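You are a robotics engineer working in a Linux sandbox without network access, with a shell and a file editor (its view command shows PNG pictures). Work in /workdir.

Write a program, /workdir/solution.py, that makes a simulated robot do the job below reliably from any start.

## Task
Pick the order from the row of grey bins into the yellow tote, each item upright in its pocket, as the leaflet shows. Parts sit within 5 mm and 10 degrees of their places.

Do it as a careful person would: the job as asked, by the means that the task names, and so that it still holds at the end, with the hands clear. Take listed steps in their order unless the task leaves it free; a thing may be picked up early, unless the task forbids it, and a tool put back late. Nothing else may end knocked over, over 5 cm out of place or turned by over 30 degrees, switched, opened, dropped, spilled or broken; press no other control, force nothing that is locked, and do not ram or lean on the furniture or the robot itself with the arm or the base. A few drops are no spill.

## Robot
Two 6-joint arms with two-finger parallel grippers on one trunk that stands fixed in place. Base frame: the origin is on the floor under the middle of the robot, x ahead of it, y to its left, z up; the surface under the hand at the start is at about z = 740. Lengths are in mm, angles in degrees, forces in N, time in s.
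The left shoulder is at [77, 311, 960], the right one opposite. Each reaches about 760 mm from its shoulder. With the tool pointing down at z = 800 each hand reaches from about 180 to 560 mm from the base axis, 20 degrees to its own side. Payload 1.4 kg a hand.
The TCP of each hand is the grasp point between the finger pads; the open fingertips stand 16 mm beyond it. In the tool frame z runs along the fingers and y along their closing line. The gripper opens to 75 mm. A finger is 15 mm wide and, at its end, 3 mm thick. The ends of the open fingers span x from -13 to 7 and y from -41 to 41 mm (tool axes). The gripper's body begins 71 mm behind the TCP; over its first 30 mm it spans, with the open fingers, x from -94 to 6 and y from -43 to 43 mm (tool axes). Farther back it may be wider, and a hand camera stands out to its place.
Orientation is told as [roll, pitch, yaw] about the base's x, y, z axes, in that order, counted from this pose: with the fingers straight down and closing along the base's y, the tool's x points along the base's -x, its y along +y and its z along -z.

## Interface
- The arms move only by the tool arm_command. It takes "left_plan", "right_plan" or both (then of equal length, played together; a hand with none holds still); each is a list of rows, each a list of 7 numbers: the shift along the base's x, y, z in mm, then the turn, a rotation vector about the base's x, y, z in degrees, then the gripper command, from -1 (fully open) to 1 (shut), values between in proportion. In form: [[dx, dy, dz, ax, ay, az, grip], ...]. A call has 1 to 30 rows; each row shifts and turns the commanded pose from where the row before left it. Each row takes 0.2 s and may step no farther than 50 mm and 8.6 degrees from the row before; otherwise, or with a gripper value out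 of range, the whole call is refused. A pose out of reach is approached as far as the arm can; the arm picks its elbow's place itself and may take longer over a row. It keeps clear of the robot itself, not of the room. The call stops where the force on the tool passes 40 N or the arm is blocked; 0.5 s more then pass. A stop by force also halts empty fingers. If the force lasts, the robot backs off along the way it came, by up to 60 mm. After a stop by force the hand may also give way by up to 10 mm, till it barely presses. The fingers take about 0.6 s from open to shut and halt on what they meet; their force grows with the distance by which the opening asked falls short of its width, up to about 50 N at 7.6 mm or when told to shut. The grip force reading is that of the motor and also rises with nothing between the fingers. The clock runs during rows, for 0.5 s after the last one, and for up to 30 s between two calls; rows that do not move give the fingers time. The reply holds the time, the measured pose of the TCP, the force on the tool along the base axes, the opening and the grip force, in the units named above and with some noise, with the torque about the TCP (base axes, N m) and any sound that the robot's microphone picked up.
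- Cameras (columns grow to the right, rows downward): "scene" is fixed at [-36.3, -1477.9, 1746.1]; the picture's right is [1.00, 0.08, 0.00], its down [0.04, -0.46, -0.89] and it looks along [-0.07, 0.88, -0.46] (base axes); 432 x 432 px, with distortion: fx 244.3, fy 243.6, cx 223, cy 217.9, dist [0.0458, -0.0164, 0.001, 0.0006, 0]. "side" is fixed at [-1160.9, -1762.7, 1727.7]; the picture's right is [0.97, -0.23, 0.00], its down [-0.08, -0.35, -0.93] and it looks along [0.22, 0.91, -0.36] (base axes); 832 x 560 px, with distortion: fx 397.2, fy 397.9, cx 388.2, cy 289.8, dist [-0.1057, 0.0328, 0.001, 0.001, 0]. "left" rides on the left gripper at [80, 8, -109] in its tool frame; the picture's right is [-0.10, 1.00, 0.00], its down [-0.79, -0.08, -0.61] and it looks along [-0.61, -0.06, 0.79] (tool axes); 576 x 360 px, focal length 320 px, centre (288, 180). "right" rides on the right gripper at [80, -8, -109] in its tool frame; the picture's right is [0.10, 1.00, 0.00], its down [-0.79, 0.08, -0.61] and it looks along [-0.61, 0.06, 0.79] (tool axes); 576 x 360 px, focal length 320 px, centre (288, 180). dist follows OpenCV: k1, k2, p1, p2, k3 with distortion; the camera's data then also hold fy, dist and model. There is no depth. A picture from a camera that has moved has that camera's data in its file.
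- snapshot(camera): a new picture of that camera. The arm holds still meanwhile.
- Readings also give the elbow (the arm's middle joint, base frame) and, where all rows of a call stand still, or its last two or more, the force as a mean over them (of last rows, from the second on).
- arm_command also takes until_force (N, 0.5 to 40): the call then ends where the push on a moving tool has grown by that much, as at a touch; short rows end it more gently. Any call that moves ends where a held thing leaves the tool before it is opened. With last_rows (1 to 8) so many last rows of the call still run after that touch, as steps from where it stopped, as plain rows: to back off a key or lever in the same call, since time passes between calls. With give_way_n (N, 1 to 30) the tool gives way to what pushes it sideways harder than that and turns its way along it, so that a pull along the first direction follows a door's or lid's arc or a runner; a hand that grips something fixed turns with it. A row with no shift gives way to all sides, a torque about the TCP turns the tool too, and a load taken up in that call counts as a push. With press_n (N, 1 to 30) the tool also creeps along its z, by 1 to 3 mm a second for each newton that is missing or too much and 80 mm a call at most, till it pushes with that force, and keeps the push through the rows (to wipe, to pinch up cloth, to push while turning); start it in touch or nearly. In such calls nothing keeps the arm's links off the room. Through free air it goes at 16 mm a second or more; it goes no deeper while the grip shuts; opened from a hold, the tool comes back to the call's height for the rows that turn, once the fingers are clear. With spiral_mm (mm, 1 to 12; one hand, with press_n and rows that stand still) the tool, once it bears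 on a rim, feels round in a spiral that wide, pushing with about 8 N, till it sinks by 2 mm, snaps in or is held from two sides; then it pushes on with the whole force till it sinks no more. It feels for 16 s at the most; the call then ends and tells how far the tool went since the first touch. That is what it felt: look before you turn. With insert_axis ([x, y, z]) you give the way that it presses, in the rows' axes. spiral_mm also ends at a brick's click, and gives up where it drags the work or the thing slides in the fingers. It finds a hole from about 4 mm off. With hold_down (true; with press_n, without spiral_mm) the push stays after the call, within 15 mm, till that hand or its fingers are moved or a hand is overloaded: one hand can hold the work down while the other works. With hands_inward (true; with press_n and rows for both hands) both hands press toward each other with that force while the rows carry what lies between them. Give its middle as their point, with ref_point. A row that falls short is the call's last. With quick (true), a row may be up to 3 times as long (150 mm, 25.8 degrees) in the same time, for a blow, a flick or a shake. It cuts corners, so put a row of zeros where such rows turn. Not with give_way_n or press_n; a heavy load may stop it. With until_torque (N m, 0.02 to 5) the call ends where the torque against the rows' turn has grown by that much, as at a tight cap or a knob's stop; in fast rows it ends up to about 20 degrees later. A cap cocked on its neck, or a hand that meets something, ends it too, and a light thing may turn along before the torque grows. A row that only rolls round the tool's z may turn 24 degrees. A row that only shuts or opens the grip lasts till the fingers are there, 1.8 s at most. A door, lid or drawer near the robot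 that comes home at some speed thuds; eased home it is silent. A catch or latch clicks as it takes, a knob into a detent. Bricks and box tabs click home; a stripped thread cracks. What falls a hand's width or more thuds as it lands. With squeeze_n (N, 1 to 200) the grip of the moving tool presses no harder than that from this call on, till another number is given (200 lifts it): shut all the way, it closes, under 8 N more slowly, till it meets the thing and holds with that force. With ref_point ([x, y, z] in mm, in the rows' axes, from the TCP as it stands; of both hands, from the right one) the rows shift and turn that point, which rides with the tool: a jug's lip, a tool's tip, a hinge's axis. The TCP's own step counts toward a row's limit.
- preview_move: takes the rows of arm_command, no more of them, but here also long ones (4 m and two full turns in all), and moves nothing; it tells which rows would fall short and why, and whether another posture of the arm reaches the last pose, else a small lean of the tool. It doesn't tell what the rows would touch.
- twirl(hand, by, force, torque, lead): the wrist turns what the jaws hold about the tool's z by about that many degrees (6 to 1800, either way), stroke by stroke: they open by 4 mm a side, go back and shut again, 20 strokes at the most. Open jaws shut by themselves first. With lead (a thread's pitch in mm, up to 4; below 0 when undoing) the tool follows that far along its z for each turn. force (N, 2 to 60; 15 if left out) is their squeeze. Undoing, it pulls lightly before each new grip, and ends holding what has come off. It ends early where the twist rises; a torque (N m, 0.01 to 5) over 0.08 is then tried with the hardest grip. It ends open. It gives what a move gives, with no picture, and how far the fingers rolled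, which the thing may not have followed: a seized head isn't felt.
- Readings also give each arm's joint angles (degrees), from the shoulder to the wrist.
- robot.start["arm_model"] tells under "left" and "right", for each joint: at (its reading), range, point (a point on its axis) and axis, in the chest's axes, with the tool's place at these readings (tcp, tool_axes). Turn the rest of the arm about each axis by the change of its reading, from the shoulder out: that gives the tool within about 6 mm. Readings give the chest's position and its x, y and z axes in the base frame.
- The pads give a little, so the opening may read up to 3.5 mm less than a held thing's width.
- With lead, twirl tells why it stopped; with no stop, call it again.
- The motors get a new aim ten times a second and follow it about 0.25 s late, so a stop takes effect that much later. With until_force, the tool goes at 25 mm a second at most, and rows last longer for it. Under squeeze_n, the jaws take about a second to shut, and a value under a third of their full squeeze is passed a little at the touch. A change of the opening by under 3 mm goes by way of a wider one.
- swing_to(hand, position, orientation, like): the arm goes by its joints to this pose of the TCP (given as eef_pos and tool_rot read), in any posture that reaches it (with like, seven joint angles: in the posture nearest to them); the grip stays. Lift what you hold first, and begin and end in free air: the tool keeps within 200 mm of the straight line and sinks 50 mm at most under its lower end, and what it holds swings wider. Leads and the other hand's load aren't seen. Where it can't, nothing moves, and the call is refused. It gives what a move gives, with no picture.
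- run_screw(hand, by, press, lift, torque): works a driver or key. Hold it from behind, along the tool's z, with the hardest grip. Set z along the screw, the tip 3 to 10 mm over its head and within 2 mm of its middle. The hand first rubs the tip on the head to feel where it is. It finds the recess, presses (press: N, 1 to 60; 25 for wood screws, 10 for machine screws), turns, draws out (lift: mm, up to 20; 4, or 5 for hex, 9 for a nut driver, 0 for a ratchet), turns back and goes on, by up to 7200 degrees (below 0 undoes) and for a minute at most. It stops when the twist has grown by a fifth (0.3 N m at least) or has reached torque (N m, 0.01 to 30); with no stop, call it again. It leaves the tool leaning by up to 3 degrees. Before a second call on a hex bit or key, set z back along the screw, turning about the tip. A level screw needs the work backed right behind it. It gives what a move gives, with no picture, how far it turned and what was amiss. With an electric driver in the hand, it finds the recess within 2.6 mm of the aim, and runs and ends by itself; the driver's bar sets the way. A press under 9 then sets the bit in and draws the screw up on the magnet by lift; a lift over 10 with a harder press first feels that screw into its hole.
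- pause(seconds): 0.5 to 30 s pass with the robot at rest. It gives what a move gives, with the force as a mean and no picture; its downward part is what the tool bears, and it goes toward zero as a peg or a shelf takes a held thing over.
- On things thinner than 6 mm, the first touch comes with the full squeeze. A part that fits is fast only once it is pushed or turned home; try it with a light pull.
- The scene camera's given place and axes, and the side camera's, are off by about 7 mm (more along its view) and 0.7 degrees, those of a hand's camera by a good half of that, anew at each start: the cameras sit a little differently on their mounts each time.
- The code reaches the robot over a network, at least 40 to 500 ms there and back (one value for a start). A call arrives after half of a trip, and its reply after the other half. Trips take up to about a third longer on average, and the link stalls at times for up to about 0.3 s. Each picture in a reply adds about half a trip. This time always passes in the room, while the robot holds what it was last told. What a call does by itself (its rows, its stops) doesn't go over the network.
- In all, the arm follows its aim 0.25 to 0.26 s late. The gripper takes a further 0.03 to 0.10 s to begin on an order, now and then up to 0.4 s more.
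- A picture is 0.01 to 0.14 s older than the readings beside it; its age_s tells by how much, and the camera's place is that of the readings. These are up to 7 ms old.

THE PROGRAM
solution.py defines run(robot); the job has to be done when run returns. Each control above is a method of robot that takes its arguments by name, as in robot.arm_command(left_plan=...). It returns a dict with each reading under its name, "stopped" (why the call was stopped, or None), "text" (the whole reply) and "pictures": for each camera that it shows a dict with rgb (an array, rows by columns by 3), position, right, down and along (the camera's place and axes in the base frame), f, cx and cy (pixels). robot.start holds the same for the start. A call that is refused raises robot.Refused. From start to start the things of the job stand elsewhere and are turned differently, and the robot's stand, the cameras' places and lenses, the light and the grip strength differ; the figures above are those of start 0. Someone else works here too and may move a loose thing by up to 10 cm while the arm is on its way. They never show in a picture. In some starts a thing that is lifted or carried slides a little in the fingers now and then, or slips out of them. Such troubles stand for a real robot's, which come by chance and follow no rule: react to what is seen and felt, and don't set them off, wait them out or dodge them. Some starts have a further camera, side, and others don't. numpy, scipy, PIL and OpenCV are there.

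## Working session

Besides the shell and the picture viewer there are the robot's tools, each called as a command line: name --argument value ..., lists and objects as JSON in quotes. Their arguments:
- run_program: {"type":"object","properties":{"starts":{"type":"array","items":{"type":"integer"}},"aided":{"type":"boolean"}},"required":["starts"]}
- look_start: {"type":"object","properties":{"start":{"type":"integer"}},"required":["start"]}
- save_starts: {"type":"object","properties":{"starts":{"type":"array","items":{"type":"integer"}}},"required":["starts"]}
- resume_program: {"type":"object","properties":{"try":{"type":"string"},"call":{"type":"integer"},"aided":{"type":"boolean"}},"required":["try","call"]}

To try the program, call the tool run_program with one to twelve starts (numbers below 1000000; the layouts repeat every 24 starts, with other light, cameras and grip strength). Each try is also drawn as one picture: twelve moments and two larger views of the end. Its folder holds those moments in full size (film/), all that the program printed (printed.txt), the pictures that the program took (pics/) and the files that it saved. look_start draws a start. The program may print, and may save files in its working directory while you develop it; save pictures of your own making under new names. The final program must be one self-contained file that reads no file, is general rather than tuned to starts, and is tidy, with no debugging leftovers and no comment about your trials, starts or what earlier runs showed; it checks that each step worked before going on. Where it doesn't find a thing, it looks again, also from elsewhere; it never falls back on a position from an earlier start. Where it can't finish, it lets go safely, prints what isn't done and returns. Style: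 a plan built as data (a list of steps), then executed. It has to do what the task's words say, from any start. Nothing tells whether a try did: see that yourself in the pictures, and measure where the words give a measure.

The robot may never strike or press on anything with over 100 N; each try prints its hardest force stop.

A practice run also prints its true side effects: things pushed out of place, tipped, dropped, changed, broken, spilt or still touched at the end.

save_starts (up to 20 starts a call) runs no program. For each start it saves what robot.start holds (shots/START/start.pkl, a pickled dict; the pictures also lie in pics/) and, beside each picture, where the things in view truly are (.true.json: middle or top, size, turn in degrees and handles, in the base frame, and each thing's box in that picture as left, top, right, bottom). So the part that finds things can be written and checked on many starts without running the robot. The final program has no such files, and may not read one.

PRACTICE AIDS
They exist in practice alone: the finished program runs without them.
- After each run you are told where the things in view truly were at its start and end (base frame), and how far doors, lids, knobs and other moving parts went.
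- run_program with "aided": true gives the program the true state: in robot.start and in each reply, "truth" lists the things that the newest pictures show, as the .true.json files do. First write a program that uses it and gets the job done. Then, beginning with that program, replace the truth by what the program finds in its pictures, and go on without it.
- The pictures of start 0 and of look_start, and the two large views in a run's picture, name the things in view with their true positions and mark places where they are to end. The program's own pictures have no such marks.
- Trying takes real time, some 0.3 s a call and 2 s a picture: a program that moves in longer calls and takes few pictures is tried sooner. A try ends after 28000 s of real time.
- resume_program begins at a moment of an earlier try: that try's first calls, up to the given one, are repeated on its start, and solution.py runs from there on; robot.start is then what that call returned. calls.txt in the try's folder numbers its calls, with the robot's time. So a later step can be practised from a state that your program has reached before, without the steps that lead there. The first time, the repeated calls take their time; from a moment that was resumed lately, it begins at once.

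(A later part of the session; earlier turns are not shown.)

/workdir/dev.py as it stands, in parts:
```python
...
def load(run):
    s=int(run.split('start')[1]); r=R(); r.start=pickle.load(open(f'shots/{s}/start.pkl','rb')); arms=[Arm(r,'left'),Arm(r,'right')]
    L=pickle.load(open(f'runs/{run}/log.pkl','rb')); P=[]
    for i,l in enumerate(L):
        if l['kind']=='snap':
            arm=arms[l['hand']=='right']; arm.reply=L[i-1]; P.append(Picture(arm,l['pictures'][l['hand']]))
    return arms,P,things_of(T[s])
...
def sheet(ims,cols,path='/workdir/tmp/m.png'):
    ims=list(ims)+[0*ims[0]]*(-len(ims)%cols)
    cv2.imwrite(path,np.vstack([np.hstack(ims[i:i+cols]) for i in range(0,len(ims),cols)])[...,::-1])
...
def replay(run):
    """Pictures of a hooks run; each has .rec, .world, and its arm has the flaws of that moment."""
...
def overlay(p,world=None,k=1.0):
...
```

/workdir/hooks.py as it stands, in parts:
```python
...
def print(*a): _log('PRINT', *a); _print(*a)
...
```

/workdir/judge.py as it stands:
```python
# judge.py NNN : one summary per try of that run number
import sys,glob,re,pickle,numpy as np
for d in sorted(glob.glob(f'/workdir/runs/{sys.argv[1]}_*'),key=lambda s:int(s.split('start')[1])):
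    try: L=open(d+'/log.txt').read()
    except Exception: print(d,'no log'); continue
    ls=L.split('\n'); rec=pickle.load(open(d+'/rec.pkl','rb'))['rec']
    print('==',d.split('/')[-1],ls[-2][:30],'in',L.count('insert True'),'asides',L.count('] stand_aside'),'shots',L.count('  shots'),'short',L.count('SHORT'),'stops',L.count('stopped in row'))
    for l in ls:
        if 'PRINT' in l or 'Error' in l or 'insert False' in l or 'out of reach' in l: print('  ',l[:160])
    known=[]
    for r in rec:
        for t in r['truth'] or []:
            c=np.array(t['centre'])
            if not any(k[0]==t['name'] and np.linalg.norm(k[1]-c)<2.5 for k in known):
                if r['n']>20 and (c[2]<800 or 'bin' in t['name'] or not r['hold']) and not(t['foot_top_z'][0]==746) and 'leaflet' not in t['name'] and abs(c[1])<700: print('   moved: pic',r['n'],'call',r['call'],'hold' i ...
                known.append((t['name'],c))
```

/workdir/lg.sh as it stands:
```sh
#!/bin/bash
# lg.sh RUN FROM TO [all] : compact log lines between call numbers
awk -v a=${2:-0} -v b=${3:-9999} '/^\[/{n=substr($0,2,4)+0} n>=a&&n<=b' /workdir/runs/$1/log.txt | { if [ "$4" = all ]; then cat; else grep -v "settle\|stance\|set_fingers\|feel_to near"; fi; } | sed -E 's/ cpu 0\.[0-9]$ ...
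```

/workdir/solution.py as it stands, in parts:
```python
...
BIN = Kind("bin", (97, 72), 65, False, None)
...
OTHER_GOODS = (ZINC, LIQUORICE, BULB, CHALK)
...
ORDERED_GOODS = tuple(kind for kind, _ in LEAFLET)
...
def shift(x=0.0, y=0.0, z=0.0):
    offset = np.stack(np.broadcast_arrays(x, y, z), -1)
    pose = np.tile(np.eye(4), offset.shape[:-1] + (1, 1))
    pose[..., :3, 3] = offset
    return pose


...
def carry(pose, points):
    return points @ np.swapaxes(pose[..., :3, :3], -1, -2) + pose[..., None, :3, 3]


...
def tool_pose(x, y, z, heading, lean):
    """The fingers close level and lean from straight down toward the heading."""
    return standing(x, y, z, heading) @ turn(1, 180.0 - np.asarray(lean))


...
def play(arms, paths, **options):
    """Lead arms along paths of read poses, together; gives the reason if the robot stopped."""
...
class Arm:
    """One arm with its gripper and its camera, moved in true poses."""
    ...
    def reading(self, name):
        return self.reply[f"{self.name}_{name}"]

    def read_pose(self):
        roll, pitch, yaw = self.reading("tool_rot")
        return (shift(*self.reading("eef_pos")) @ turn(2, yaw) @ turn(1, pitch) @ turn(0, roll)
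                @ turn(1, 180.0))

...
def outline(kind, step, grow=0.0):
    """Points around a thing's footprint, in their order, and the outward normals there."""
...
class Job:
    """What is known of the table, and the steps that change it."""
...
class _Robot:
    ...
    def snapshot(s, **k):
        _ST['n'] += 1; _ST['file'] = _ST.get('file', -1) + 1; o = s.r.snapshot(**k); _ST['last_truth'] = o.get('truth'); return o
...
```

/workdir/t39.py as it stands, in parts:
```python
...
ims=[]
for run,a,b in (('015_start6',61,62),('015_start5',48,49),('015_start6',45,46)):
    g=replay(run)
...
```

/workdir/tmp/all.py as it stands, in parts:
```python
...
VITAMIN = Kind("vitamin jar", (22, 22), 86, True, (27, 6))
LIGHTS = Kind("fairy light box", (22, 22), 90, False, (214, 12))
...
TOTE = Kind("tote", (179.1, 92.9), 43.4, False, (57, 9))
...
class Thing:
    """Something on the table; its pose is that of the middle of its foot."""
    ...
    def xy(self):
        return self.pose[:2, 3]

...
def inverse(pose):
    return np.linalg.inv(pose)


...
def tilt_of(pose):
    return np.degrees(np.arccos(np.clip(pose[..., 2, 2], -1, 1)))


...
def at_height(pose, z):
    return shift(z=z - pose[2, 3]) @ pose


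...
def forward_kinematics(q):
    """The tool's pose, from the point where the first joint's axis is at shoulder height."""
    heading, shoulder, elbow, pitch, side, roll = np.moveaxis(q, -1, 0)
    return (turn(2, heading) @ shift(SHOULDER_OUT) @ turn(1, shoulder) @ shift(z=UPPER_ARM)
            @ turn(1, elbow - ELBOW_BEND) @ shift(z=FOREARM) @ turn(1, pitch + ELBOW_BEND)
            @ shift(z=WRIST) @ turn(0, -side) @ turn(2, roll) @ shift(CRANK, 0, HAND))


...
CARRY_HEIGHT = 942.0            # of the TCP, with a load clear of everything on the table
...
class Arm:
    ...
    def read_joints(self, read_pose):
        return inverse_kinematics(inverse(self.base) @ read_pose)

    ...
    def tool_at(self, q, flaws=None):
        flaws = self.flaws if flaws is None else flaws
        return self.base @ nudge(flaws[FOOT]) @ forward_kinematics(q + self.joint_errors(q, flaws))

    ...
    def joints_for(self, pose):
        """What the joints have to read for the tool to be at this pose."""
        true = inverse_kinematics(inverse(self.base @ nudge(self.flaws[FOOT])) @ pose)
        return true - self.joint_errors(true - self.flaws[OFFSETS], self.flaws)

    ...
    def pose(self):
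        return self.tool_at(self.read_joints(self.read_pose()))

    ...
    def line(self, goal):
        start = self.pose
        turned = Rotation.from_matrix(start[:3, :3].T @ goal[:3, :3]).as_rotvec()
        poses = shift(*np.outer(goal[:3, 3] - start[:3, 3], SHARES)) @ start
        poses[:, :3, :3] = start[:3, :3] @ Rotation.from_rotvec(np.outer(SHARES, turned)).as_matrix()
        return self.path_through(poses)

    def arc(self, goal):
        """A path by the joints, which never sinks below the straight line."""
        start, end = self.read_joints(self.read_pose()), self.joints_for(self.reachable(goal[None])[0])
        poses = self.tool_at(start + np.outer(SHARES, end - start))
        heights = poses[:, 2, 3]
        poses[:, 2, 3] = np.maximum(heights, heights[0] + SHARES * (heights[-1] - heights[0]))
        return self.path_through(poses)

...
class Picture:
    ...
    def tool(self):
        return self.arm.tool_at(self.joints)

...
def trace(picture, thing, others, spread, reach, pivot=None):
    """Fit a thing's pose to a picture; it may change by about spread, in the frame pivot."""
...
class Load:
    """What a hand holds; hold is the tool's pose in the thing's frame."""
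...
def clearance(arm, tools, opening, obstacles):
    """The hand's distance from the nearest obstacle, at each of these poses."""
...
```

View /workdir/tmp/m.png

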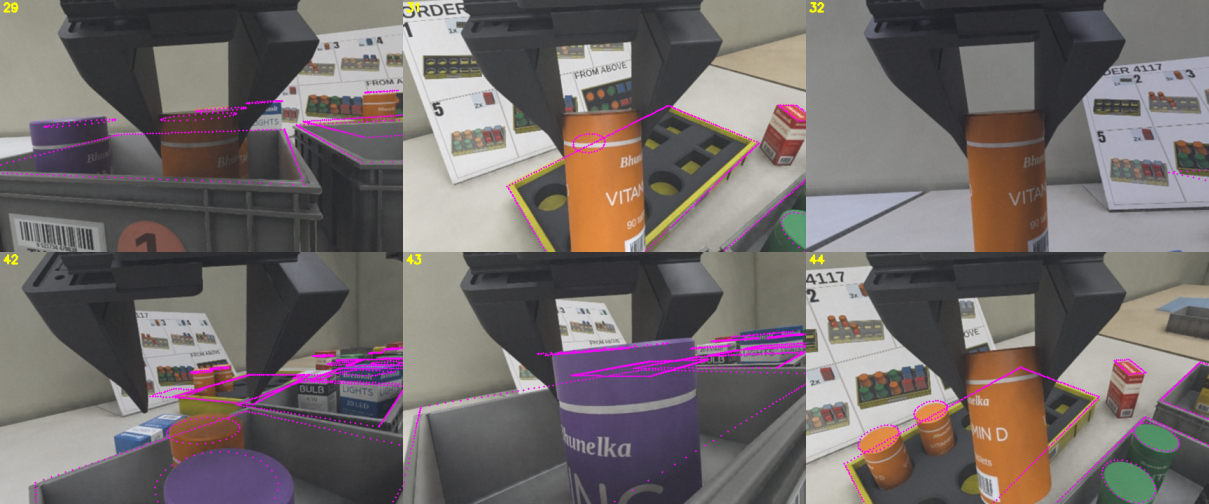

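```bash
cd /workdir && sed -i "s/if r\['n'\]>20 and/if r['n']>20 and any(k[0]==t['name'] for k in known) and/" judge.py && python3 judge.py 016 | grep -v PRINT; cat > t44.py <<'E'
from dev import *
run='015_start5'; g=replay(run); tote=g(50).world[0]
for n in (63,64):
    p=g(n); w=[t for t in p.world if t.kind is not TOTE]+[Thing(LIGHTS,p.tool@inverse(p.rec['hold'][1]))]
    f=max((trace(p,tote,w,np.array([5,5,10,3,3,1]),r) for r in (20,45)),key=lambda f:f.match); cam=tote.pose@inverse(f.pose)@p.camera
    print(n,round(f.match,2),len(f.sighting.points),'dq',p.arm.joints_for(cam@inverse(p.camera)@p.tool)-p.joints,(cam@inverse(p.camera)@p.tool)[:3,3]-p.tool[:3,3])
g=replay('016_start4')
sheet([overlay(g(n),k=.7) for n in (28,29,30)]+[overlay(replay('016_start17')(17),k=.7),overlay(replay('016_start8')(17),k=.7),overlay(replay('016_start8')(13),k=.7)],3)
E
python3 t44.py; grep -n "find_tote.*match 0\.[0-6]" runs/016_start4/log.txt | cut -c1-150
```

```text
== 016_start4 [483   574] end cpu 66.1787520 in 10 asides 1 shots 3 short 1 stops 2
   moved: pic 30 call 122  vitamin jar [449.0, 198.0, 783.0] 66.0 tilt 0
   moved: pic 93 call 424  crayon box [453.0, 236.0, 786.0] -76.0 tilt 0
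== 016_start5 [258   285] end cpu 40.0462132 in 2 asides 1 shots 8 short 2 stops 3
   moved: pic 32 call 142 hold fairy light box [522.0, 295.0, 762.0] -165.0 tilt 90
   moved: pic 33 call 152  vitamin jar [548.0, 364.0, 783.0] -104.0 tilt 0
   moved: pic 33 call 152  fairy light box [528.0, 288.0, 762.0] -163.0 tilt 90
   moved: pic 40 call 190  vitamin jar [372.0, 337.0, 787.0] -91.0 tilt 0
== 016_start8 [307   337] end cpu 19.3554110 in 0 asides 0 shots 0 short 0 stops 0
== 016_start17 [307   309] end cpu 19.7160509 in 0 asides 0 shots 0 short 0 stops 0
63 0.98 54 dq [-0.   0.1 -0.1 -0.   0.1  0.1] [ 0.3  0.  -0.7]
64 1.0 46 dq [-0.3  2.2 -6.7  4.6  0.4 -0.1] [ 8.6 -0.4 10.5]
226:[409   480]   trace find_tote pic 90 tote match 0.58 n 43 change [-3.2 -1.2  0.1 -0.   0.  -0.2] at [522.  -54.2 740.1]
227:[409   480]   trace find_tote pic 90 tote match 0.60 n 46 change [ 1.9 -0.7  0.1 -0.1  0.   0.3] at [522.  -54.1 740.1]
```

View /workdir/tmp/m.png

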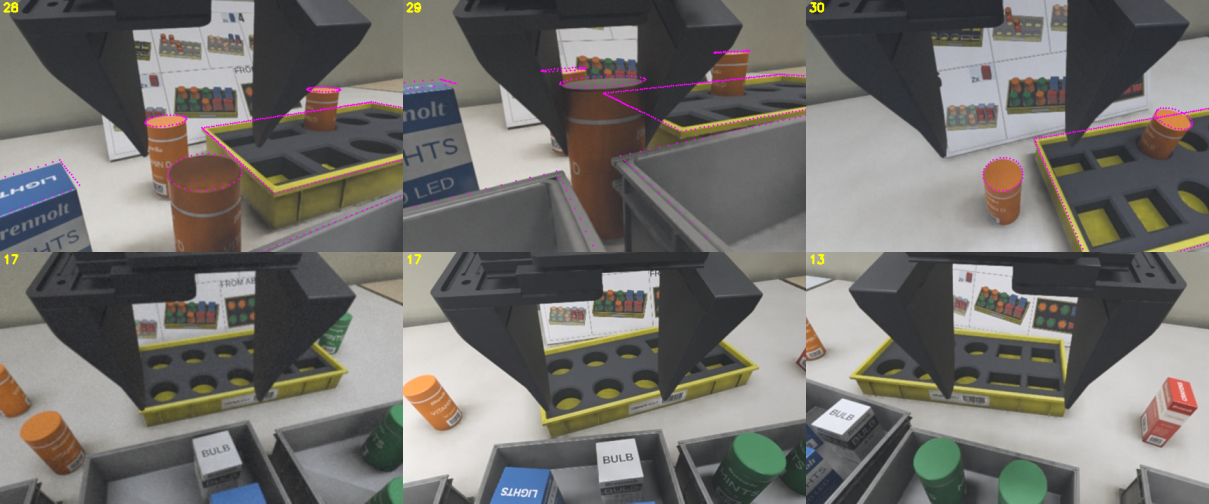

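```bash
cd /workdir && cat > t45.py <<'E'
from dev import *
g=replay('016_start5'); arm=g.arms['left']
for a,b in ((29,30),(31,32)):
    p,q=g(a),g(b); hold=q.rec['hold'][1]; box=[t for t in p.world if t.kind is LIGHTS and t.xy[0]>500][0]
    arm.load=Load(Thing(VITAMIN,np.eye(4)),hold,44,None); cur=[arm.base@forward_kinematics(p.joints)]; arm.read_pose=lambda: cur[0]
    paths=[]
    if arm.pose[2,3]<CARRY_HEIGHT-15: paths.append(arm.line(at_height(arm.pose,CARRY_HEIGHT))); cur[0]=paths[-1][-1]
    paths.append(arm.arc(at_height(q.tool,max(q.tool[2,3],CARRY_HEIGHT)))); cur[0]=paths[-1][-1]
    paths.append(arm.line(q.tool))
    print('box',box.xy)
    for path in paths:
        t=arm.tool_at(arm.read_joints(path))[::12]; print(' '.join(str(x.round().astype(int)) for x in (t@inverse(hold))[:,:3,3]),'lean',(180-tilt_of(t)).round(),'clear',clearance(arm,t,44,[box]).min().round())
for r in g.d['rec'][20:33]: print(r['n'],[(t['centre'],t['tilt']) for t in r['truth'] if 'fairy' in t['name'] and t['centre'][0]>480],end=' ')
E
python3 t45.py; sed -n '119,130p' runs/016_start5/calls.txt | tr '\n' ';'; ./lg.sh 016_start5 119 130 all
```

```text
box [551.2 229.3]
[335 281 750] [334 282 780] [334 282 811] [335 282 842] [335 282 873] lean [45. 45. 45. 45. 45.] clear 63.0
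[335 282 873] [391 238 909] [440 190 921] [473 141 911] [483  96 881] lean [45. 39. 32. 26. 20.] clear 138.0
[483  96 881] [483  96 881] [483  96 881] [483  96 881] [483  96 881] lean [20. 21. 21. 20. 20.] clear 138.0
box [551.2 229.3]
[472 104 883] [521 155 877] [551 219 873] [559 288 870] [545 356 869] lean [20. 29. 38. 46. 55.] clear 95.0
[545 356 869] [545 356 848] [545 356 828] [545 356 808] [545 356 788] lean [55. 55. 55. 55. 55.] clear 74.0
21 [([533.0, 237.0, 785.0], 0)] 22 [([533.0, 237.0, 785.0], 0)] 23 [([533.0, 237.0, 785.0], 0)] 24 [([533.0, 237.0, 785.0], 0)] 25 [([533.0, 237.0, 785.0], 0)] 26 [([533.0, 237.0, 785.0], 0)] 27 [([533.0, 237.0, 785.0], 0)] 28 [([533.0, 237.0, 785.0], 0)] 29 [([533.0, 237.0, 785.0], 0)] 30 [([533.0, 237.0, 785.0], 0)] 31 [([533.0, 237.0, 785.0], 0)] 32 [([522.0, 295.0, 762.0], 90)] 33 [([528.0, 288.0, 762.0], 90)] 119 140.3 s snapshot;120 141.5 s arm_command;121 142.6 s arm_command;122 144.9 s arm_command;123 146.0 s arm_command;124 147.1 s arm_command;125 148.2 s arm_command;126 150.5 s arm_command;127 150.7 s snapshot;128 150.9 s snapshot;129 152.6 s arm_command;130 155.0 s arm_command;[119 140] trace aim_at pic 28 vitamin match 0.72 n 44 change [-0.8 0.6 5.8 0. -0. -1.7] at [335.4 282. 749.8]
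[121 143] settle l miss [1. 0.2 0.9] [0. -0.1 0.1] F [-3.2, -0.5, -0.1] q [-10. -9. 156. -3. 16. -19.]
[122 145] feel_to near l miss [-1. -0.5 -1.] [0.1 0.4 0.5] F [0.2, -0.3, 2.6] q [-10. 1. 159. -16. 16. -19.]
[125 148] settle l miss [-0.3 0.1 0.4] [0.1 -0.2 -0.1] F [1.0, 0.1, -1.7] q [-10. 1. 160. -17. 16. -19.]
[126 150] set_fingers l 0.0 42.4 27.0
```

```bash
cd /workdir && cat > mkexp.py <<'E'
# mkexp.py RUN PIC body.py : solution.py = src + state of that picture + body (defines go(job, robot))
import sys,glob,pickle,numpy as np
run,n=sys.argv[1],int(sys.argv[2]); d=pickle.load(open(f'/workdir/runs/{run}/rec.pkl','rb')); r=d['rec'][n-1]
src=''.join(open(f).read() for f in sorted(glob.glob('/workdir/src/[a-z]_*.py')))
L=lambda a: f'np.array({np.asarray(a).tolist()})'
src+=f'''
np.set_printoptions(precision=1,suppress=True,linewidth=200)
def run(robot):
    KN={{k.name:k for k in (*ORDERED_GOODS,*OTHER_GOODS,BIN,TOTE)}}
    reply=robot.pause(seconds=0.5); job=Job.__new__(Job); job.arms=[]; job.asides=cycle((0.,9.,-8.))
    for name,mount,flaws in (('left',{L(d['mounts']['left'])},{L(d['flaws']['left'])}),('right',{L(d['mounts']['right'])},{L(d['flaws']['right'])})):
        a=Arm.__new__(Arm); a.robot,a.name,a.side=robot,name,1 if name=='left' else -1; a.base=shift(60.,300.*a.side,960.)
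        a.flaws,a.mount,a.reply,a.load,a.keep_out,a.misgivings=flaws,mount,reply,None,0.,[]; a.opening=min(a.reading('width'),75.); job.arms.append(a)
    job.world=[{','.join(f"Thing(KN[{k!r}],{L(p)},{pk})" for k,p,pk in r['world'])}]; job.tote=job.world[0]; job.tote_home=job.tote.xy.copy()
    job.surface=cv2.convexHull(np.concatenate([carry(t.pose,outline(t.kind,20.)[0])[:,:2] for t in job.world]).astype('f4'))
    arm=job.arms[{int(r['arm']=='right')}]
'''
if r['hold']: src+=f"    arm.load=Load(Thing(KN[{r['hold'][0]!r}],np.eye(4)),{L(r['hold'][1])},44.,None); arm.opening=0.\n"
src+='    go(job,robot,arm)\n'+open(sys.argv[3]).read()
open('/workdir/solution.py','w').write(src)
E
cat > x1.py <<'E'
def go(job,robot,arm):
    def report(tag,k=4):
        for i in range(k):
            o=robot.snapshot(camera='left'); m=(arm.pose@inverse(arm.load.hold)@shift(z=43))
            t=min((t for t in o['truth'] if 'vitamin' in t['name']),key=lambda t:np.linalg.norm(t['centre']-m[:3,3]))
            print(tag,'model',m[:3,3],'%.0f'%tilt_of(m),'true-model',t['centre']-m[:3,3],t['tilt'],[(b['centre'],b['tilt']) for b in o['truth'] if 'fairy' in b['name'] and b['centre'][0]>480])
    report('rest',1)
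    path=arm.arc(tool_pose(546.5,354.8,CARRY_HEIGHT,12,55))
    print(arm.read_joints(path)[::12].round())
    play([arm],[path[:17]]); print('read-cmd',arm.read_pose()[:3,3]-path[16,:3,3]); report('third',5)
    play([arm],[path[16:25]]); print('read-cmd',arm.read_pose()[:3,3]-path[24,:3,3]); report('half',3)
E
python3 mkexp.py 016_start5 31 x1.py
```

```text
(no output)
```

resume_program --try "016_start5" --call 138 --aided true

```text
start 5: the program ran to its end; ended at 164 s after 12 calls; force stops 0; side effects: pk jar2 is still touched; picture: runs/017_start5/film.png
truly, at the start (base frame, mm): order tote middle [597.0, -34.0, 762.0], turned -82.0 degrees; mint tin middle [338.0, -61.0, 787.0], turned -97.0 degrees; mint tin middle [415.0, -136.0, 787.0], turned 138.0 degrees; vitamin jar middle [389.0, 280.0, 787.0], turned -89.0 degrees; crayon box middle [386.0, -503.0, 786.0], turned 69.0 degrees; crayon box middle [515.0, -273.0, 786.0], turned 145.0 degrees; vitamin jar middle [321.0, 285.0, 787.0], turned -97.0 degrees; vitamin jar middle [525.0, 446.0, 783.0], turned -145.0 degrees; mint tin middle [407.0, -60.0, 787.0], turned -41.0 degrees; fairy light box middle [533.0, 237.0, 785.0], turned -173.0 degrees; fairy light box middle [339.0, 96.0, 789.0], turned 160.0 degrees; liquorice tin middle [339.0, -147.0, 787.0], turned -136.0 degrees; zinc jar middle [326.0, 370.0, 787.0], turned -74.0 degrees; third pick bin middle [373.0, -101.0, 772.0], turned -89.0 degrees; fourth pick bin middle [378.0, -350.0, 772.0], turned -90.0 degrees; first pick bin middle [358.0, 327.0, 772.0], turned -94.0 degrees
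truly, at the end (base frame, mm): order tote middle [597.0, -34.0, 762.0], turned -82.0 degrees; mint tin middle [338.0, -61.0, 787.0], turned -97.0 degrees; mint tin middle [415.0, -136.0, 787.0], turned 138.0 degrees; vitamin jar middle [389.0, 280.0, 787.0], turned -89.0 degrees; crayon box middle [386.0, -503.0, 786.0], turned 69.0 degrees; crayon box middle [515.0, -273.0, 786.0], turned 145.0 degrees; vitamin jar middle [546.0, 221.0, 913.0], turned -121.0 degrees; vitamin jar middle [629.0, 42.0, 789.0], turned -160.0 degrees; mint tin middle [407.0, -60.0, 787.0], turned -41.0 degrees; fairy light box middle [533.0, 237.0, 785.0], turned -173.0 degrees; fairy light box middle [339.0, 96.0, 789.0], turned 160.0 degrees; bulb box middle [411.0, 67.0, 783.0], turned -88.0 degrees; chalk box middle [411.0, -395.0, 786.0], turned -86.0 degrees; second pick bin middle [378.0, 110.0, 772.0], turned -90.0 degrees; first pick bin middle [358.0, 327.0, 772.0], turned -94.0 degrees; fourth pick bin middle [378.0, -350.0, 772.0], turned -90.0 degrees
rest model [493.7  92.4 918. ] 35 true-model [-17.7  10.6   0. ] 26 [([533.0, 237.0, 785.0], 0)]
[[-23.  52.  37.  77.  -3.   2.]
 [-16.  44.  55.  59.  -1.   0.]
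 [ -9.  35.  74.  41.   1.  -1.]
 [ -1.  26.  92.  22.   2.  -2.]
 [  6.  18. 110.   4.   4.  -4.]]
read-cmd [ 0.8 -0.4  3.7]
third model [550.1 169.8 919. ] 23 true-model [-33.1  13.2 -22. ] 18 [([533.0, 237.0, 785.0], 0)]
third model [550.1 169.8 919. ] 23 true-model [-26.1  11.2 -12. ] 16 [([533.0, 237.0, 785.0], 0)]
third model [550.1 169.8 919. ] 23 true-model [-20.1   9.2  -5. ] 15 [([533.0, 237.0, 785.0], 0)]
third model [550.1 169.8 919. ] 23 true-model [-16.1   8.2   0. ] 14 [([533.0, 237.0, 785.0], 0)]
third model [550.1 169.8 919. ] 23 true-model [-16.1   8.2   0. ] 14 [([533.0, 237.0, 785.0], 0)]
read-cmd [-0.5 -1.9  1.4]
half model [562.2 213.7 915.1] 18 true-model [-16.2   7.3  -2.1] 9 [([533.0, 237.0, 785.0], 0)]
half model [562.2 213.7 915.1] 18 true-model [-16.2   7.3  -2.1] 9 [([533.0, 237.0, 785.0], 0)]
half model [562.2 213.7 915.1] 18 true-model [-16.2   7.3  -2.1] 9 [([533.0, 237.0, 785.0], 0)]
```

```bash
cd /workdir && ls && wc -l src/*.py hooks.py && cat build.sh && cat src/a_base.py
```

```text
__pycache__
build.sh
dev.py
ed.py
exp1.py
exp2.py
exp3.py
exp4.py
exp_head.py
hooks.py
judge.py
kin.py
lg.sh
mkexp.py
montage.py
moved.py
old
pics
pics.py
runs
shots
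solution.py
src
start0
t1.py
t10.py
t11.py
t12.py
t13.py
t14.py
t15.py
t16.py
t2.py
t20.py
t21.py
t22.py
t23.py
t24.py
t25.py
t26.py
t27.py
t28.py
t3.py
t30.py
t31.py
t32.py
t33.py
t34.py
t35.py
t36.py
t37.py
t38.py
t39.py
t4.py
t40.py
t41.py
t42.py
t43.py
t44.py
t45.py
t5.py
t6.py
t7.py
t8.py
tmp
trk.py
vis.py
x1.py
  230 src/a_base.py
  239 src/b_arm.py
  561 src/c_see.py
  139 src/d_plan.py
  511 src/e_job.py
   84 hooks.py
 1764 total
#!/bin/bash
# build.sh -> clean solution.py ; build.sh dev -> with logging hooks
cd /workdir; cat src/[a-z]_*.py > solution.py
[ "$1" = dev ] && cat hooks.py >> solution.py
python3 -m py_compile solution.py && wc -l solution.py
"""Pick an order from the grey bins into the pockets of the yellow tote.

The hand cameras are calibrated on the tote, the table is surveyed, and a list of steps that
follows the leaflet is carried out. Every grasp and every release is planned against a model of
what stands on the table, aimed with a fresh picture and checked afterwards.

Lengths are in mm and angles in degrees. A pose is a 4 x 4 matrix. Poses are true poses in the
base frame unless they are called "read", which is what the motors tell and are told.
"""
from collections import namedtuple
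from dataclasses import dataclass
from itertools import cycle

import cv2
import numpy as np
from scipy.optimize import least_squares, linear_sum_assignment
from scipy.spatial.transform import Rotation, Slerp

# ---------------------------------------------------------------------------------------------
# The job
# ---------------------------------------------------------------------------------------------

# Half the footprint, the height, and the hue with its tolerance.
Kind = namedtuple("Kind", "name half height round hue")

VITAMIN = Kind("vitamin jar", (22, 22), 86, True, (27, 6))
LIGHTS = Kind("fairy light box", (22, 22), 90, False, (214, 12))
MINT = Kind("mint tin", (22, 22), 86, True, (138, 18))
CRAYON = Kind("crayon box", (26, 14), 92, False, (4, 8))
ZINC = Kind("zinc jar", (22, 22), 86, True, (266, 15))
LIQUORICE = Kind("liquorice tin", (22, 22), 86, True, None)
BULB = Kind("bulb box", (21, 21), 78, False, None)
CHALK = Kind("chalk box", (25, 13), 84, False, (45, 6))
BIN = Kind("bin", (97, 72), 65, False, None)
TOTE = Kind("tote", (179.1, 92.9), 43.4, False, (57, 9))
FINGER = Kind("finger", None, None, False, None)
OTHER_GOODS = (ZINC, LIQUORICE, BULB, CHALK)

# The leaflet's steps in their order: the goods, and their pockets as (column, row). Columns
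# count from the tote's middle toward the box pockets, row 1 is the one with the square pockets.
LEAFLET = (
    (VITAMIN, ((-2, 1), (-1, 1), (0, -1))),
    (LIGHTS, ((1, 1), (2, 1))),
    (MINT, ((-2, -1), (-1, -1), (0, 1))),
    (CRAYON, ((1, -1), (2, -1))),
)
ORDERED_GOODS = tuple(kind for kind, _ in LEAFLET)
POCKETS = {pocket: kind for kind, pockets in LEAFLET for pocket in pockets}

TABLE = 740.0
BIN_FLOOR = 4.0                 # heights are above the table
BIN_WALL = 7.0
POCKET_PITCH = (69.0, 43.0)
POCKET_PLAY = 1.8
POCKET_FLOOR = 6.2
FOAM_TOP = 34.1
CHAMFER = 3.1
TOTE_INSIDE = (172.6, 85.95)


class Failure(Exception):
    """A step did not work."""


@dataclass(eq=False)
class Thing:
    """Something on the table; its pose is that of the middle of its foot."""
    kind: Kind
    pose: np.ndarray
    pocket: tuple = None

    @property
    def xy(self):
        return self.pose[:2, 3]

    @property
    def yaw(self):
        return yaw_of(self.pose)


# ---------------------------------------------------------------------------------------------
# Geometry
# ---------------------------------------------------------------------------------------------

def turn(axis, angle):
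    """The pose that turns about axis 0, 1 or 2; the angle may be an array."""
    angle = np.radians(angle)
    pose = np.tile(np.eye(4), np.shape(angle) + (1, 1))
    i, j = (axis + 1) % 3, (axis + 2) % 3
    pose[..., i, i] = pose[..., j, j] = np.cos(angle)
    pose[..., j, i] = np.sin(angle)
    pose[..., i, j] = -np.sin(angle)
    return pose


def shift(x=0.0, y=0.0, z=0.0):
    offset = np.stack(np.broadcast_arrays(x, y, z), -1)
    pose = np.tile(np.eye(4), offset.shape[:-1] + (1, 1))
    pose[..., :3, 3] = offset
    return pose


def nudge(six):
    """The pose made of a shift and a rotation vector."""
    pose = np.eye(4)
    pose[:3, 3] = six[:3]
    pose[:3, :3] = cv2.Rodrigues(np.radians(np.asarray(six[3:6], float)))[0]
    return pose


def six_of(pose):
    return np.concatenate([pose[..., :3, 3],
                           Rotation.from_matrix(pose[..., :3, :3]).as_rotvec(degrees=True)], -1)


def inverse(pose):
    return np.linalg.inv(pose)


def carry(pose, points):
    return points @ np.swapaxes(pose[..., :3, :3], -1, -2) + pose[..., None, :3, 3]


def yaw_of(pose):
    return np.degrees(np.arctan2(pose[..., 1, 0], pose[..., 0, 0]))


def tilt_of(pose):
    return np.degrees(np.arccos(np.clip(pose[..., 2, 2], -1, 1)))


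def apart(pose, other):
    return np.linalg.norm(pose[:3, 3] - other[:3, 3])


def wrap(angle, period=360.0):
    return (angle + period / 2) % period - period / 2


def standing(x, y, z, yaw):
    return shift(x, y, z) @ turn(2, yaw)


def at_height(pose, z):
    return shift(z=z - pose[2, 3]) @ pose


def tool_pose(x, y, z, heading, lean):
    """The fingers close level and lean from straight down toward the heading."""
    return standing(x, y, z, heading) @ turn(1, 180.0 - np.asarray(lean))


def middle_of(thing):
    return thing.pose @ shift(z=thing.kind.height / 2)


def outline_distance(kind, points):
    """Signed distance of points, given in a thing's own frame, from its outline."""
    if kind.round:
        return np.hypot(points[..., 0], points[..., 1]) - kind.half[0]
    return box_distance(abs(points[..., 0]) - kind.half[0], abs(points[..., 1]) - kind.half[1])


def box_distance(a, b):
    return np.hypot(np.maximum(a, 0), np.maximum(b, 0)) + np.minimum(np.maximum(a, b), 0)


def solid_distance(thing, points):
    """Signed distance of points from a thing; bins and the tote are hollow."""
    local = (points - thing.pose[:3, 3]) @ thing.pose[:3, :3]
    side, height = outline_distance(thing.kind, local), local[..., 2]
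    above = height - thing.kind.height
    if thing.kind not in (BIN, TOTE):
        return box_distance(side, np.maximum(above, -height))
    rim = box_distance(abs(side + BIN_WALL / 2) - BIN_WALL / 2, above)
    return np.minimum(rim, box_distance(side, height - (FOAM_TOP if thing.kind is TOTE else BIN_FLOOR)))


def pocket_pose(tote_pose, pocket):
    return tote_pose @ shift(pocket[0] * POCKET_PITCH[0], pocket[1] * POCKET_PITCH[1], POCKET_FLOOR)


# ---------------------------------------------------------------------------------------------
# The arm's model. Joints: heading, shoulder, elbow, wrist pitch, wrist side, roll.
# ---------------------------------------------------------------------------------------------

SHOULDER_OUT, UPPER_ARM, FOREARM, ELBOW_BEND = 20.0, 264.0, 252.25, 13.76
WRIST, HAND, CRANK = 74.0, 166.3, 44.0
JOINT_LOW = np.array([-120.0, -88.0, 30.0, -88.0, -88.0, -118.0])
JOINT_HIGH = np.array([120.0, 118.0, 175.0, 88.0, 88.0, 118.0])
FULL_OPENING = 75.0

# A finger in the tool frame: the x of its front and back edge, and its thickness, along z.
FINGER_Z = (16, 8, 0, -12, -21, -30, -42, -53)
FINGER_FRONT = 7.0
FINGER_BACK = (-12, -20, -28, -35, -41, -47, -57, -85)
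FINGER_THICKNESS = (2.5, 3.5, 4.5, 6.5, 10, 14, 18.5, 23)
# Likewise for the outline of its end, as it shows in the hand's camera: z, back edge, thickness.
FINGER_OUTLINE = ((-30, -40.0, 12.9), (-12, -28.7, 5.7), (0, -21.3, 3.6), (8, -14.9, 2.2), (16, -7.5, 0.3))
FINGER_PAD = 0.7


def forward_kinematics(q):
    """The tool's pose, from the point where the first joint's axis is at shoulder height."""
    heading, shoulder, elbow, pitch, side, roll = np.moveaxis(q, -1, 0)
    return (turn(2, heading) @ shift(SHOULDER_OUT) @ turn(1, shoulder) @ shift(z=UPPER_ARM)
            @ turn(1, elbow - ELBOW_BEND) @ shift(z=FOREARM) @ turn(1, pitch + ELBOW_BEND)
            @ shift(z=WRIST) @ turn(0, -side) @ turn(2, roll) @ shift(CRANK, 0, HAND))


def inverse_kinematics(pose):
    """The joints for a pose; beyond reach the elbow reads less than straight."""
    x, z = pose[..., :3, 0], pose[..., :3, 2]
    wrist = pose[..., :3, 3] - HAND * z - CRANK * x
    heading = np.arctan2(wrist[..., 1], wrist[..., 0])
    out = np.stack([np.cos(heading), np.sin(heading), 0 * heading], -1)
    side = np.arcsin(np.clip(z[..., 1] * out[..., 0] - z[..., 0] * out[..., 1], -1, 1))
    slope = np.arctan2((z * out).sum(-1), z[..., 2]) % (2 * np.pi)
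    far = (wrist * out).sum(-1) - SHOULDER_OUT - WRIST * np.sin(slope)
    high = wrist[..., 2] - WRIST * np.cos(slope)
    cosine = (far ** 2 + high ** 2 - UPPER_ARM ** 2 - FOREARM ** 2) / (2 * UPPER_ARM * FOREARM)
    bend = np.arccos(np.clip(cosine, -1, 1))
    shoulder = np.arctan2(far, high) - np.arctan2(FOREARM * np.sin(bend),
                                                  UPPER_ARM + FOREARM * np.cos(bend))
    level = np.cos(slope)[..., None] * out - np.sin(slope)[..., None] * np.array([0, 0, 1.0])
    roll = np.arctan2((x * np.cross(z, level)).sum(-1), (x * level).sum(-1))
    q = np.degrees(np.stack([heading, shoulder, bend, slope - shoulder - bend, side, roll], -1))
    q[..., 2] += ELBOW_BEND - 100 * np.maximum(cosine - 1, 0)
    q[..., 3] -= ELBOW_BEND
    return q
```

```bash
cd /workdir && cat src/b_arm.py
```

```text
def gravity_torques(q):
    """What the arm's own weight puts on the shoulder, elbow, wrist pitch and wrist side, in N m."""
    _, shoulder, elbow, pitch, side, _ = np.moveaxis(np.radians(q), -1, 0)
    slope = shoulder + elbow + pitch
    at_pitch = np.sin(slope) * (0.94 + 0.45 * np.cos(side))
    at_elbow = at_pitch + 5.1 * np.sin(shoulder + elbow - np.radians(ELBOW_BEND))
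    return np.stack([at_elbow + 8.4 * np.sin(shoulder), at_elbow, at_pitch,
                     -0.45 * np.cos(slope) * np.sin(side)], -1)


# How the true arm differs from its readings, as expected values and their spreads.
OFFSETS, SAG, FOOT, MOUNT = slice(0, 6), slice(6, 10), slice(10, 16), slice(16, 22)
FLAWS_EXPECTED = np.array([0, 0, 0, 0, 0, 0, 0.05, 0.1, 0.5, 0.8,
                           0, 0, -7, 0, -0.9, 0, 0, 0, 0, 0, 0, 0])
FLAWS_SPREAD = np.array([1, 1.5, 1.5, 3, 2, 3.5, 0.05, 0.25, 0.25, 0.8,
                         10, 5, 5, 0.3, 0.5, 0.1, 2.5, 2.5, 5, 0.4, 0.4, 0.4])

ROW_SHIFT, ROW_TURN, MOST_ROWS = 40.0, 7.0, 30
CARRY_HEIGHT = 942.0            # of the TCP, with a load clear of everything on the table
SQUEEZE = 30.0
TOUCHES = (10.0, 15.0, 21.0)    # the pushes that count as a touch, tried in turn
SHARES = np.linspace(0, 1, 49)  # how a path is sampled

# The robot's stand and an arm's foot, with the room that the robot keeps from them.
STAND = Thing(Kind("stand", (181, 431), 876, False, None), np.eye(4))
ARM_FOOT = Kind("arm foot", (82, 82), 1000, True, None)


def camera_pose(data):
    pose = shift(*data["position"])
    axes = np.array([data["right"], data["down"], data["along"]], float).T
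    pose[:3, :3] = Rotation.from_matrix(axes).as_matrix()
    return pose


def steps_between(reads):
    """The shifts and turns that lead from each of these poses to the next."""
    turns = reads[1:, :3, :3] @ np.swapaxes(reads[:-1, :3, :3], 1, 2)
    return np.hstack([np.diff(reads[:, :3, 3], axis=0), Rotation.from_matrix(turns).as_rotvec(degrees=True)])


def play(arms, paths, **options):
    """Lead arms along paths of read poses, together; gives the reason if the robot stopped."""
    steps = np.array([steps_between(path) for path in paths])
    sizes = np.linalg.norm(steps.reshape(len(paths), -1, 2, 3), axis=3) / (ROW_SHIFT, ROW_TURN)
    effort = np.concatenate([[0.0], np.cumsum(sizes.max((0, 2)) + 1e-6)])
    marks = np.linspace(0, effort[-1], int(effort[-1]) + 2)
    plans = {}
    for arm, path in zip(arms, paths):
        reads = shift(*(np.interp(marks, effort, values) for values in path[:, :3, 3].T))
        reads[:, :3, :3] = Slerp(effort, Rotation.from_matrix(path[:, :3, :3]))(marks).as_matrix()
        plans[f"{arm.name}_plan"] = [[*row, arm.grip] for row in steps_between(reads).tolist() + [[0.0] * 6]]
    for first in range(0, len(marks), MOST_ROWS):
        reply = arms[0].robot.arm_command(**{name: rows[first:first + MOST_ROWS] for name, rows in plans.items()},
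                                          **options)
        for arm in arms:
            arm.reply = reply
        if reply["stopped"]:
            return reply["stopped"]
    return None


class Arm:
    """One arm with its gripper and its camera, moved in true poses."""

    def __init__(self, robot, name):
        self.robot, self.name = robot, name
        self.side = 1 if name == "left" else -1
        self.base = shift(60.0, 300.0 * self.side, 960.0)
        self.flaws = FLAWS_EXPECTED.copy()
        self.reply = robot.start
        self.mount = inverse(self.read_pose()) @ camera_pose(robot.start["pictures"][name])
        self.opening = FULL_OPENING
        self.load = None
        self.keep_out = 0.0
        self.misgivings = []            # tool poses at which something went wrong
        self.first_picture = Picture(self, robot.start["pictures"][name])

    def reading(self, name):
        return self.reply[f"{self.name}_{name}"]

    def read_pose(self):
        roll, pitch, yaw = self.reading("tool_rot")
        return (shift(*self.reading("eef_pos")) @ turn(2, yaw) @ turn(1, pitch) @ turn(0, roll)
                @ turn(1, 180.0))

    def read_joints(self, read_pose):
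        return inverse_kinematics(inverse(self.base) @ read_pose)

    @staticmethod
    def joint_errors(q, flaws):
        errors = flaws[OFFSETS] + np.zeros_like(q)
        errors[..., 1:5] += flaws[SAG] * gravity_torques(q)
        return errors

    def tool_at(self, q, flaws=None):
        flaws = self.flaws if flaws is None else flaws
        return self.base @ nudge(flaws[FOOT]) @ forward_kinematics(q + self.joint_errors(q, flaws))

    def camera_at(self, q, flaws=None):
        flaws = self.flaws if flaws is None else flaws
        return self.tool_at(q, flaws) @ self.mount @ nudge(flaws[MOUNT])

    def joints_for(self, pose):
        """What the joints have to read for the tool to be at this pose."""
        true = inverse_kinematics(inverse(self.base @ nudge(self.flaws[FOOT])) @ pose)
        return true - self.joint_errors(true - self.flaws[OFFSETS], self.flaws)

    def elbow_room(self, q):
        return q[..., 2] + np.minimum(self.joint_errors(q, self.flaws)[..., 2], 0) - JOINT_LOW[2]

    def joint_room(self, pose):
        """How far the joints are from their limits at this pose; below 0 it is out of reach."""
        q = self.joints_for(pose)
        return np.minimum(np.minimum(q - JOINT_LOW, JOINT_HIGH - q).min(-1), self.elbow_room(q))

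    def body_room(self, poses):
        """How much closer the robot would let the hand come to its own body."""
        reads = self.base @ forward_kinematics(self.joints_for(poses))
        points = carry(reads, np.array([(88, 9 * self.side, -120), (-4, 58, -61), (-4, -58, -61), (0, 0, 10)]))
        parts = (STAND, Thing(ARM_FOOT, at_height(self.base, 0.0)))
        return np.min([solid_distance(part, points) for part in parts], (0, -1)) - self.keep_out

    def bearing(self, xy):
        """The heading and the distance of a place, from the first joint's axis."""
        x, y = np.moveaxis(xy - self.base[:2, 3], -1, 0)
        return np.degrees(np.arctan2(y, x)), np.hypot(x, y)

    def polar_pose(self, heading, distance, z, lean, twist=0.0):
        x, y = (self.base @ turn(2, heading) @ shift(distance))[:2, 3]
        return tool_pose(x, y, z, heading + twist, lean)

    @property
    def pose(self):
        return self.tool_at(self.read_joints(self.read_pose()))

    @property
    def grip(self):
        return 1 - 2 * self.opening / FULL_OPENING

    def reachable(self, poses):
        """The poses, each leaned outward as little as it takes to be within reach.

        They lean about the foot of the load, which so keeps to its way.
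        """
        pivots = (poses @ inverse(self.load.hold) if self.load else poses)[:, None, :3, 3]
        frames = standing(*np.moveaxis(pivots, -1, 0), self.bearing(pivots[..., :2])[0])
        leaned = frames @ turn(1, -np.arange(0.0, 30.0, 0.5)) @ inverse(frames) @ poses[:, None]
        q = self.joints_for(leaned)
        room = np.minimum(self.elbow_room(q), JOINT_HIGH[3] - q[..., 3])
        margins = np.interp(poses[:, None, 2, 3], (CARRY_HEIGHT - 70, CARRY_HEIGHT - 10), (0.5, 7.0))
        return leaned[np.arange(len(poses)), np.minimum(room, margins).argmax(1)]

    def path_through(self, poses):
        reads = self.base @ forward_kinematics(self.joints_for(self.reachable(poses)))
        reads[0] = self.read_pose()
        return reads

    def line(self, goal):
        start = self.pose
        turned = Rotation.from_matrix(start[:3, :3].T @ goal[:3, :3]).as_rotvec()
        poses = shift(*np.outer(goal[:3, 3] - start[:3, 3], SHARES)) @ start
        poses[:, :3, :3] = start[:3, :3] @ Rotation.from_rotvec(np.outer(SHARES, turned)).as_matrix()
        return self.path_through(poses)

    def arc(self, goal):
        """A path by the joints, which never sinks below the straight line."""
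        start, end = self.read_joints(self.read_pose()), self.joints_for(self.reachable(goal[None])[0])
        poses = self.tool_at(start + np.outer(SHARES, end - start))
        heights = poses[:, 2, 3]
        poses[:, 2, 3] = np.maximum(heights, heights[0] + SHARES * (heights[-1] - heights[0]))
        return self.path_through(poses)

    def follow(self, path, **options):
        stopped = play([self], [path], **options)
        if "the robot's body" in self.reply["text"]:
            self.keep_out += 4.0
        if self.load and self.reading("width") < 0.5 * self.load.width:
            self.load, dropped = None, self.load
            raise Failure(f"the {dropped.thing.kind.name} slipped out of the fingers")
        return stopped

    def go(self, path):
        stopped = self.follow(path)
        if stopped or apart(self.read_pose(), path[-1]) > 20:
            raise Failure(f"the {self.name} arm did not arrive ({stopped or 'it fell short'})")

    def feel_to(self, goal):
        """Go straight to a pose, slowly and no farther than a touch; gives the distance left.

        The joints' friction can feel like a touch, so a stop is tried with a firmer push.
        """
        for touch in TOUCHES:
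            if not self.follow(self.line(goal), until_force=touch) or apart(self.pose, goal) < 3.0:
                break
        return apart(self.pose, goal)

    def settle(self, goal, within=0.8):
        """Go straight to a pose, and make up for what the soft joints stay behind."""
        for _ in range(4):
            miss = six_of(inverse(goal) @ self.pose)
            if np.linalg.norm(miss[:3]) < within and np.linalg.norm(miss[3:]) < within / 2:
                return
            self.go(self.line(goal))

    def rise(self):
        if self.pose[2, 3] < CARRY_HEIGHT - 15:
            self.go(self.line(at_height(self.pose, CARRY_HEIGHT)))

    def travel(self, goal):
        """Up, across and down to a pose."""
        self.rise()
        self.go(self.arc(at_height(goal, max(goal[2, 3], CARRY_HEIGHT))))
        if goal[2, 3] < CARRY_HEIGHT:
            self.go(self.line(goal))

    def set_fingers(self, opening):
        self.opening = float(opening)
        rows = [[0.0] * 6 + [self.grip]] * 3
        self.reply = self.robot.arm_command(**{f"{self.name}_plan": rows}, squeeze_n=SQUEEZE)

    def look(self):
        """A picture; one that is taken as a joint slips is off, so two in a row have to agree."""
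        shots = []
        while len(shots) < 2 or (len(shots) < 6 and not alike(shots[-2]["rgb"], shots[-1]["rgb"])):
            shots.append(self.robot.snapshot(camera=self.name)["pictures"][self.name])
        return Picture(self, {**shots[-1], "rgb": np.mean([shot["rgb"] for shot in shots[-2:]], 0)})

    def view_of(self, place, twist=0.0, least_lean=0.0):
        """A pose from which the camera looks down on a place as steeply as the arm can."""
        heading, distance = self.bearing(place[:2])
        z, leans = CARRY_HEIGHT + 3, np.arange(least_lean, 60.0, 2.0)
        cameras = tool_pose(0.0, 0.0, z, 0.0, leans) @ self.mount
        ahead = cameras[:, 0, 3] + (cameras[:, 2, 3] - place[2]) * np.tan(np.radians(leans + 24))
        poses = np.array([self.polar_pose(heading, max(distance - gap, 200.0), z, lean, twist)
                          for gap, lean in zip(ahead, leans)])
        return poses[np.minimum(self.joint_room(poses), 6.0).argmax()]
```

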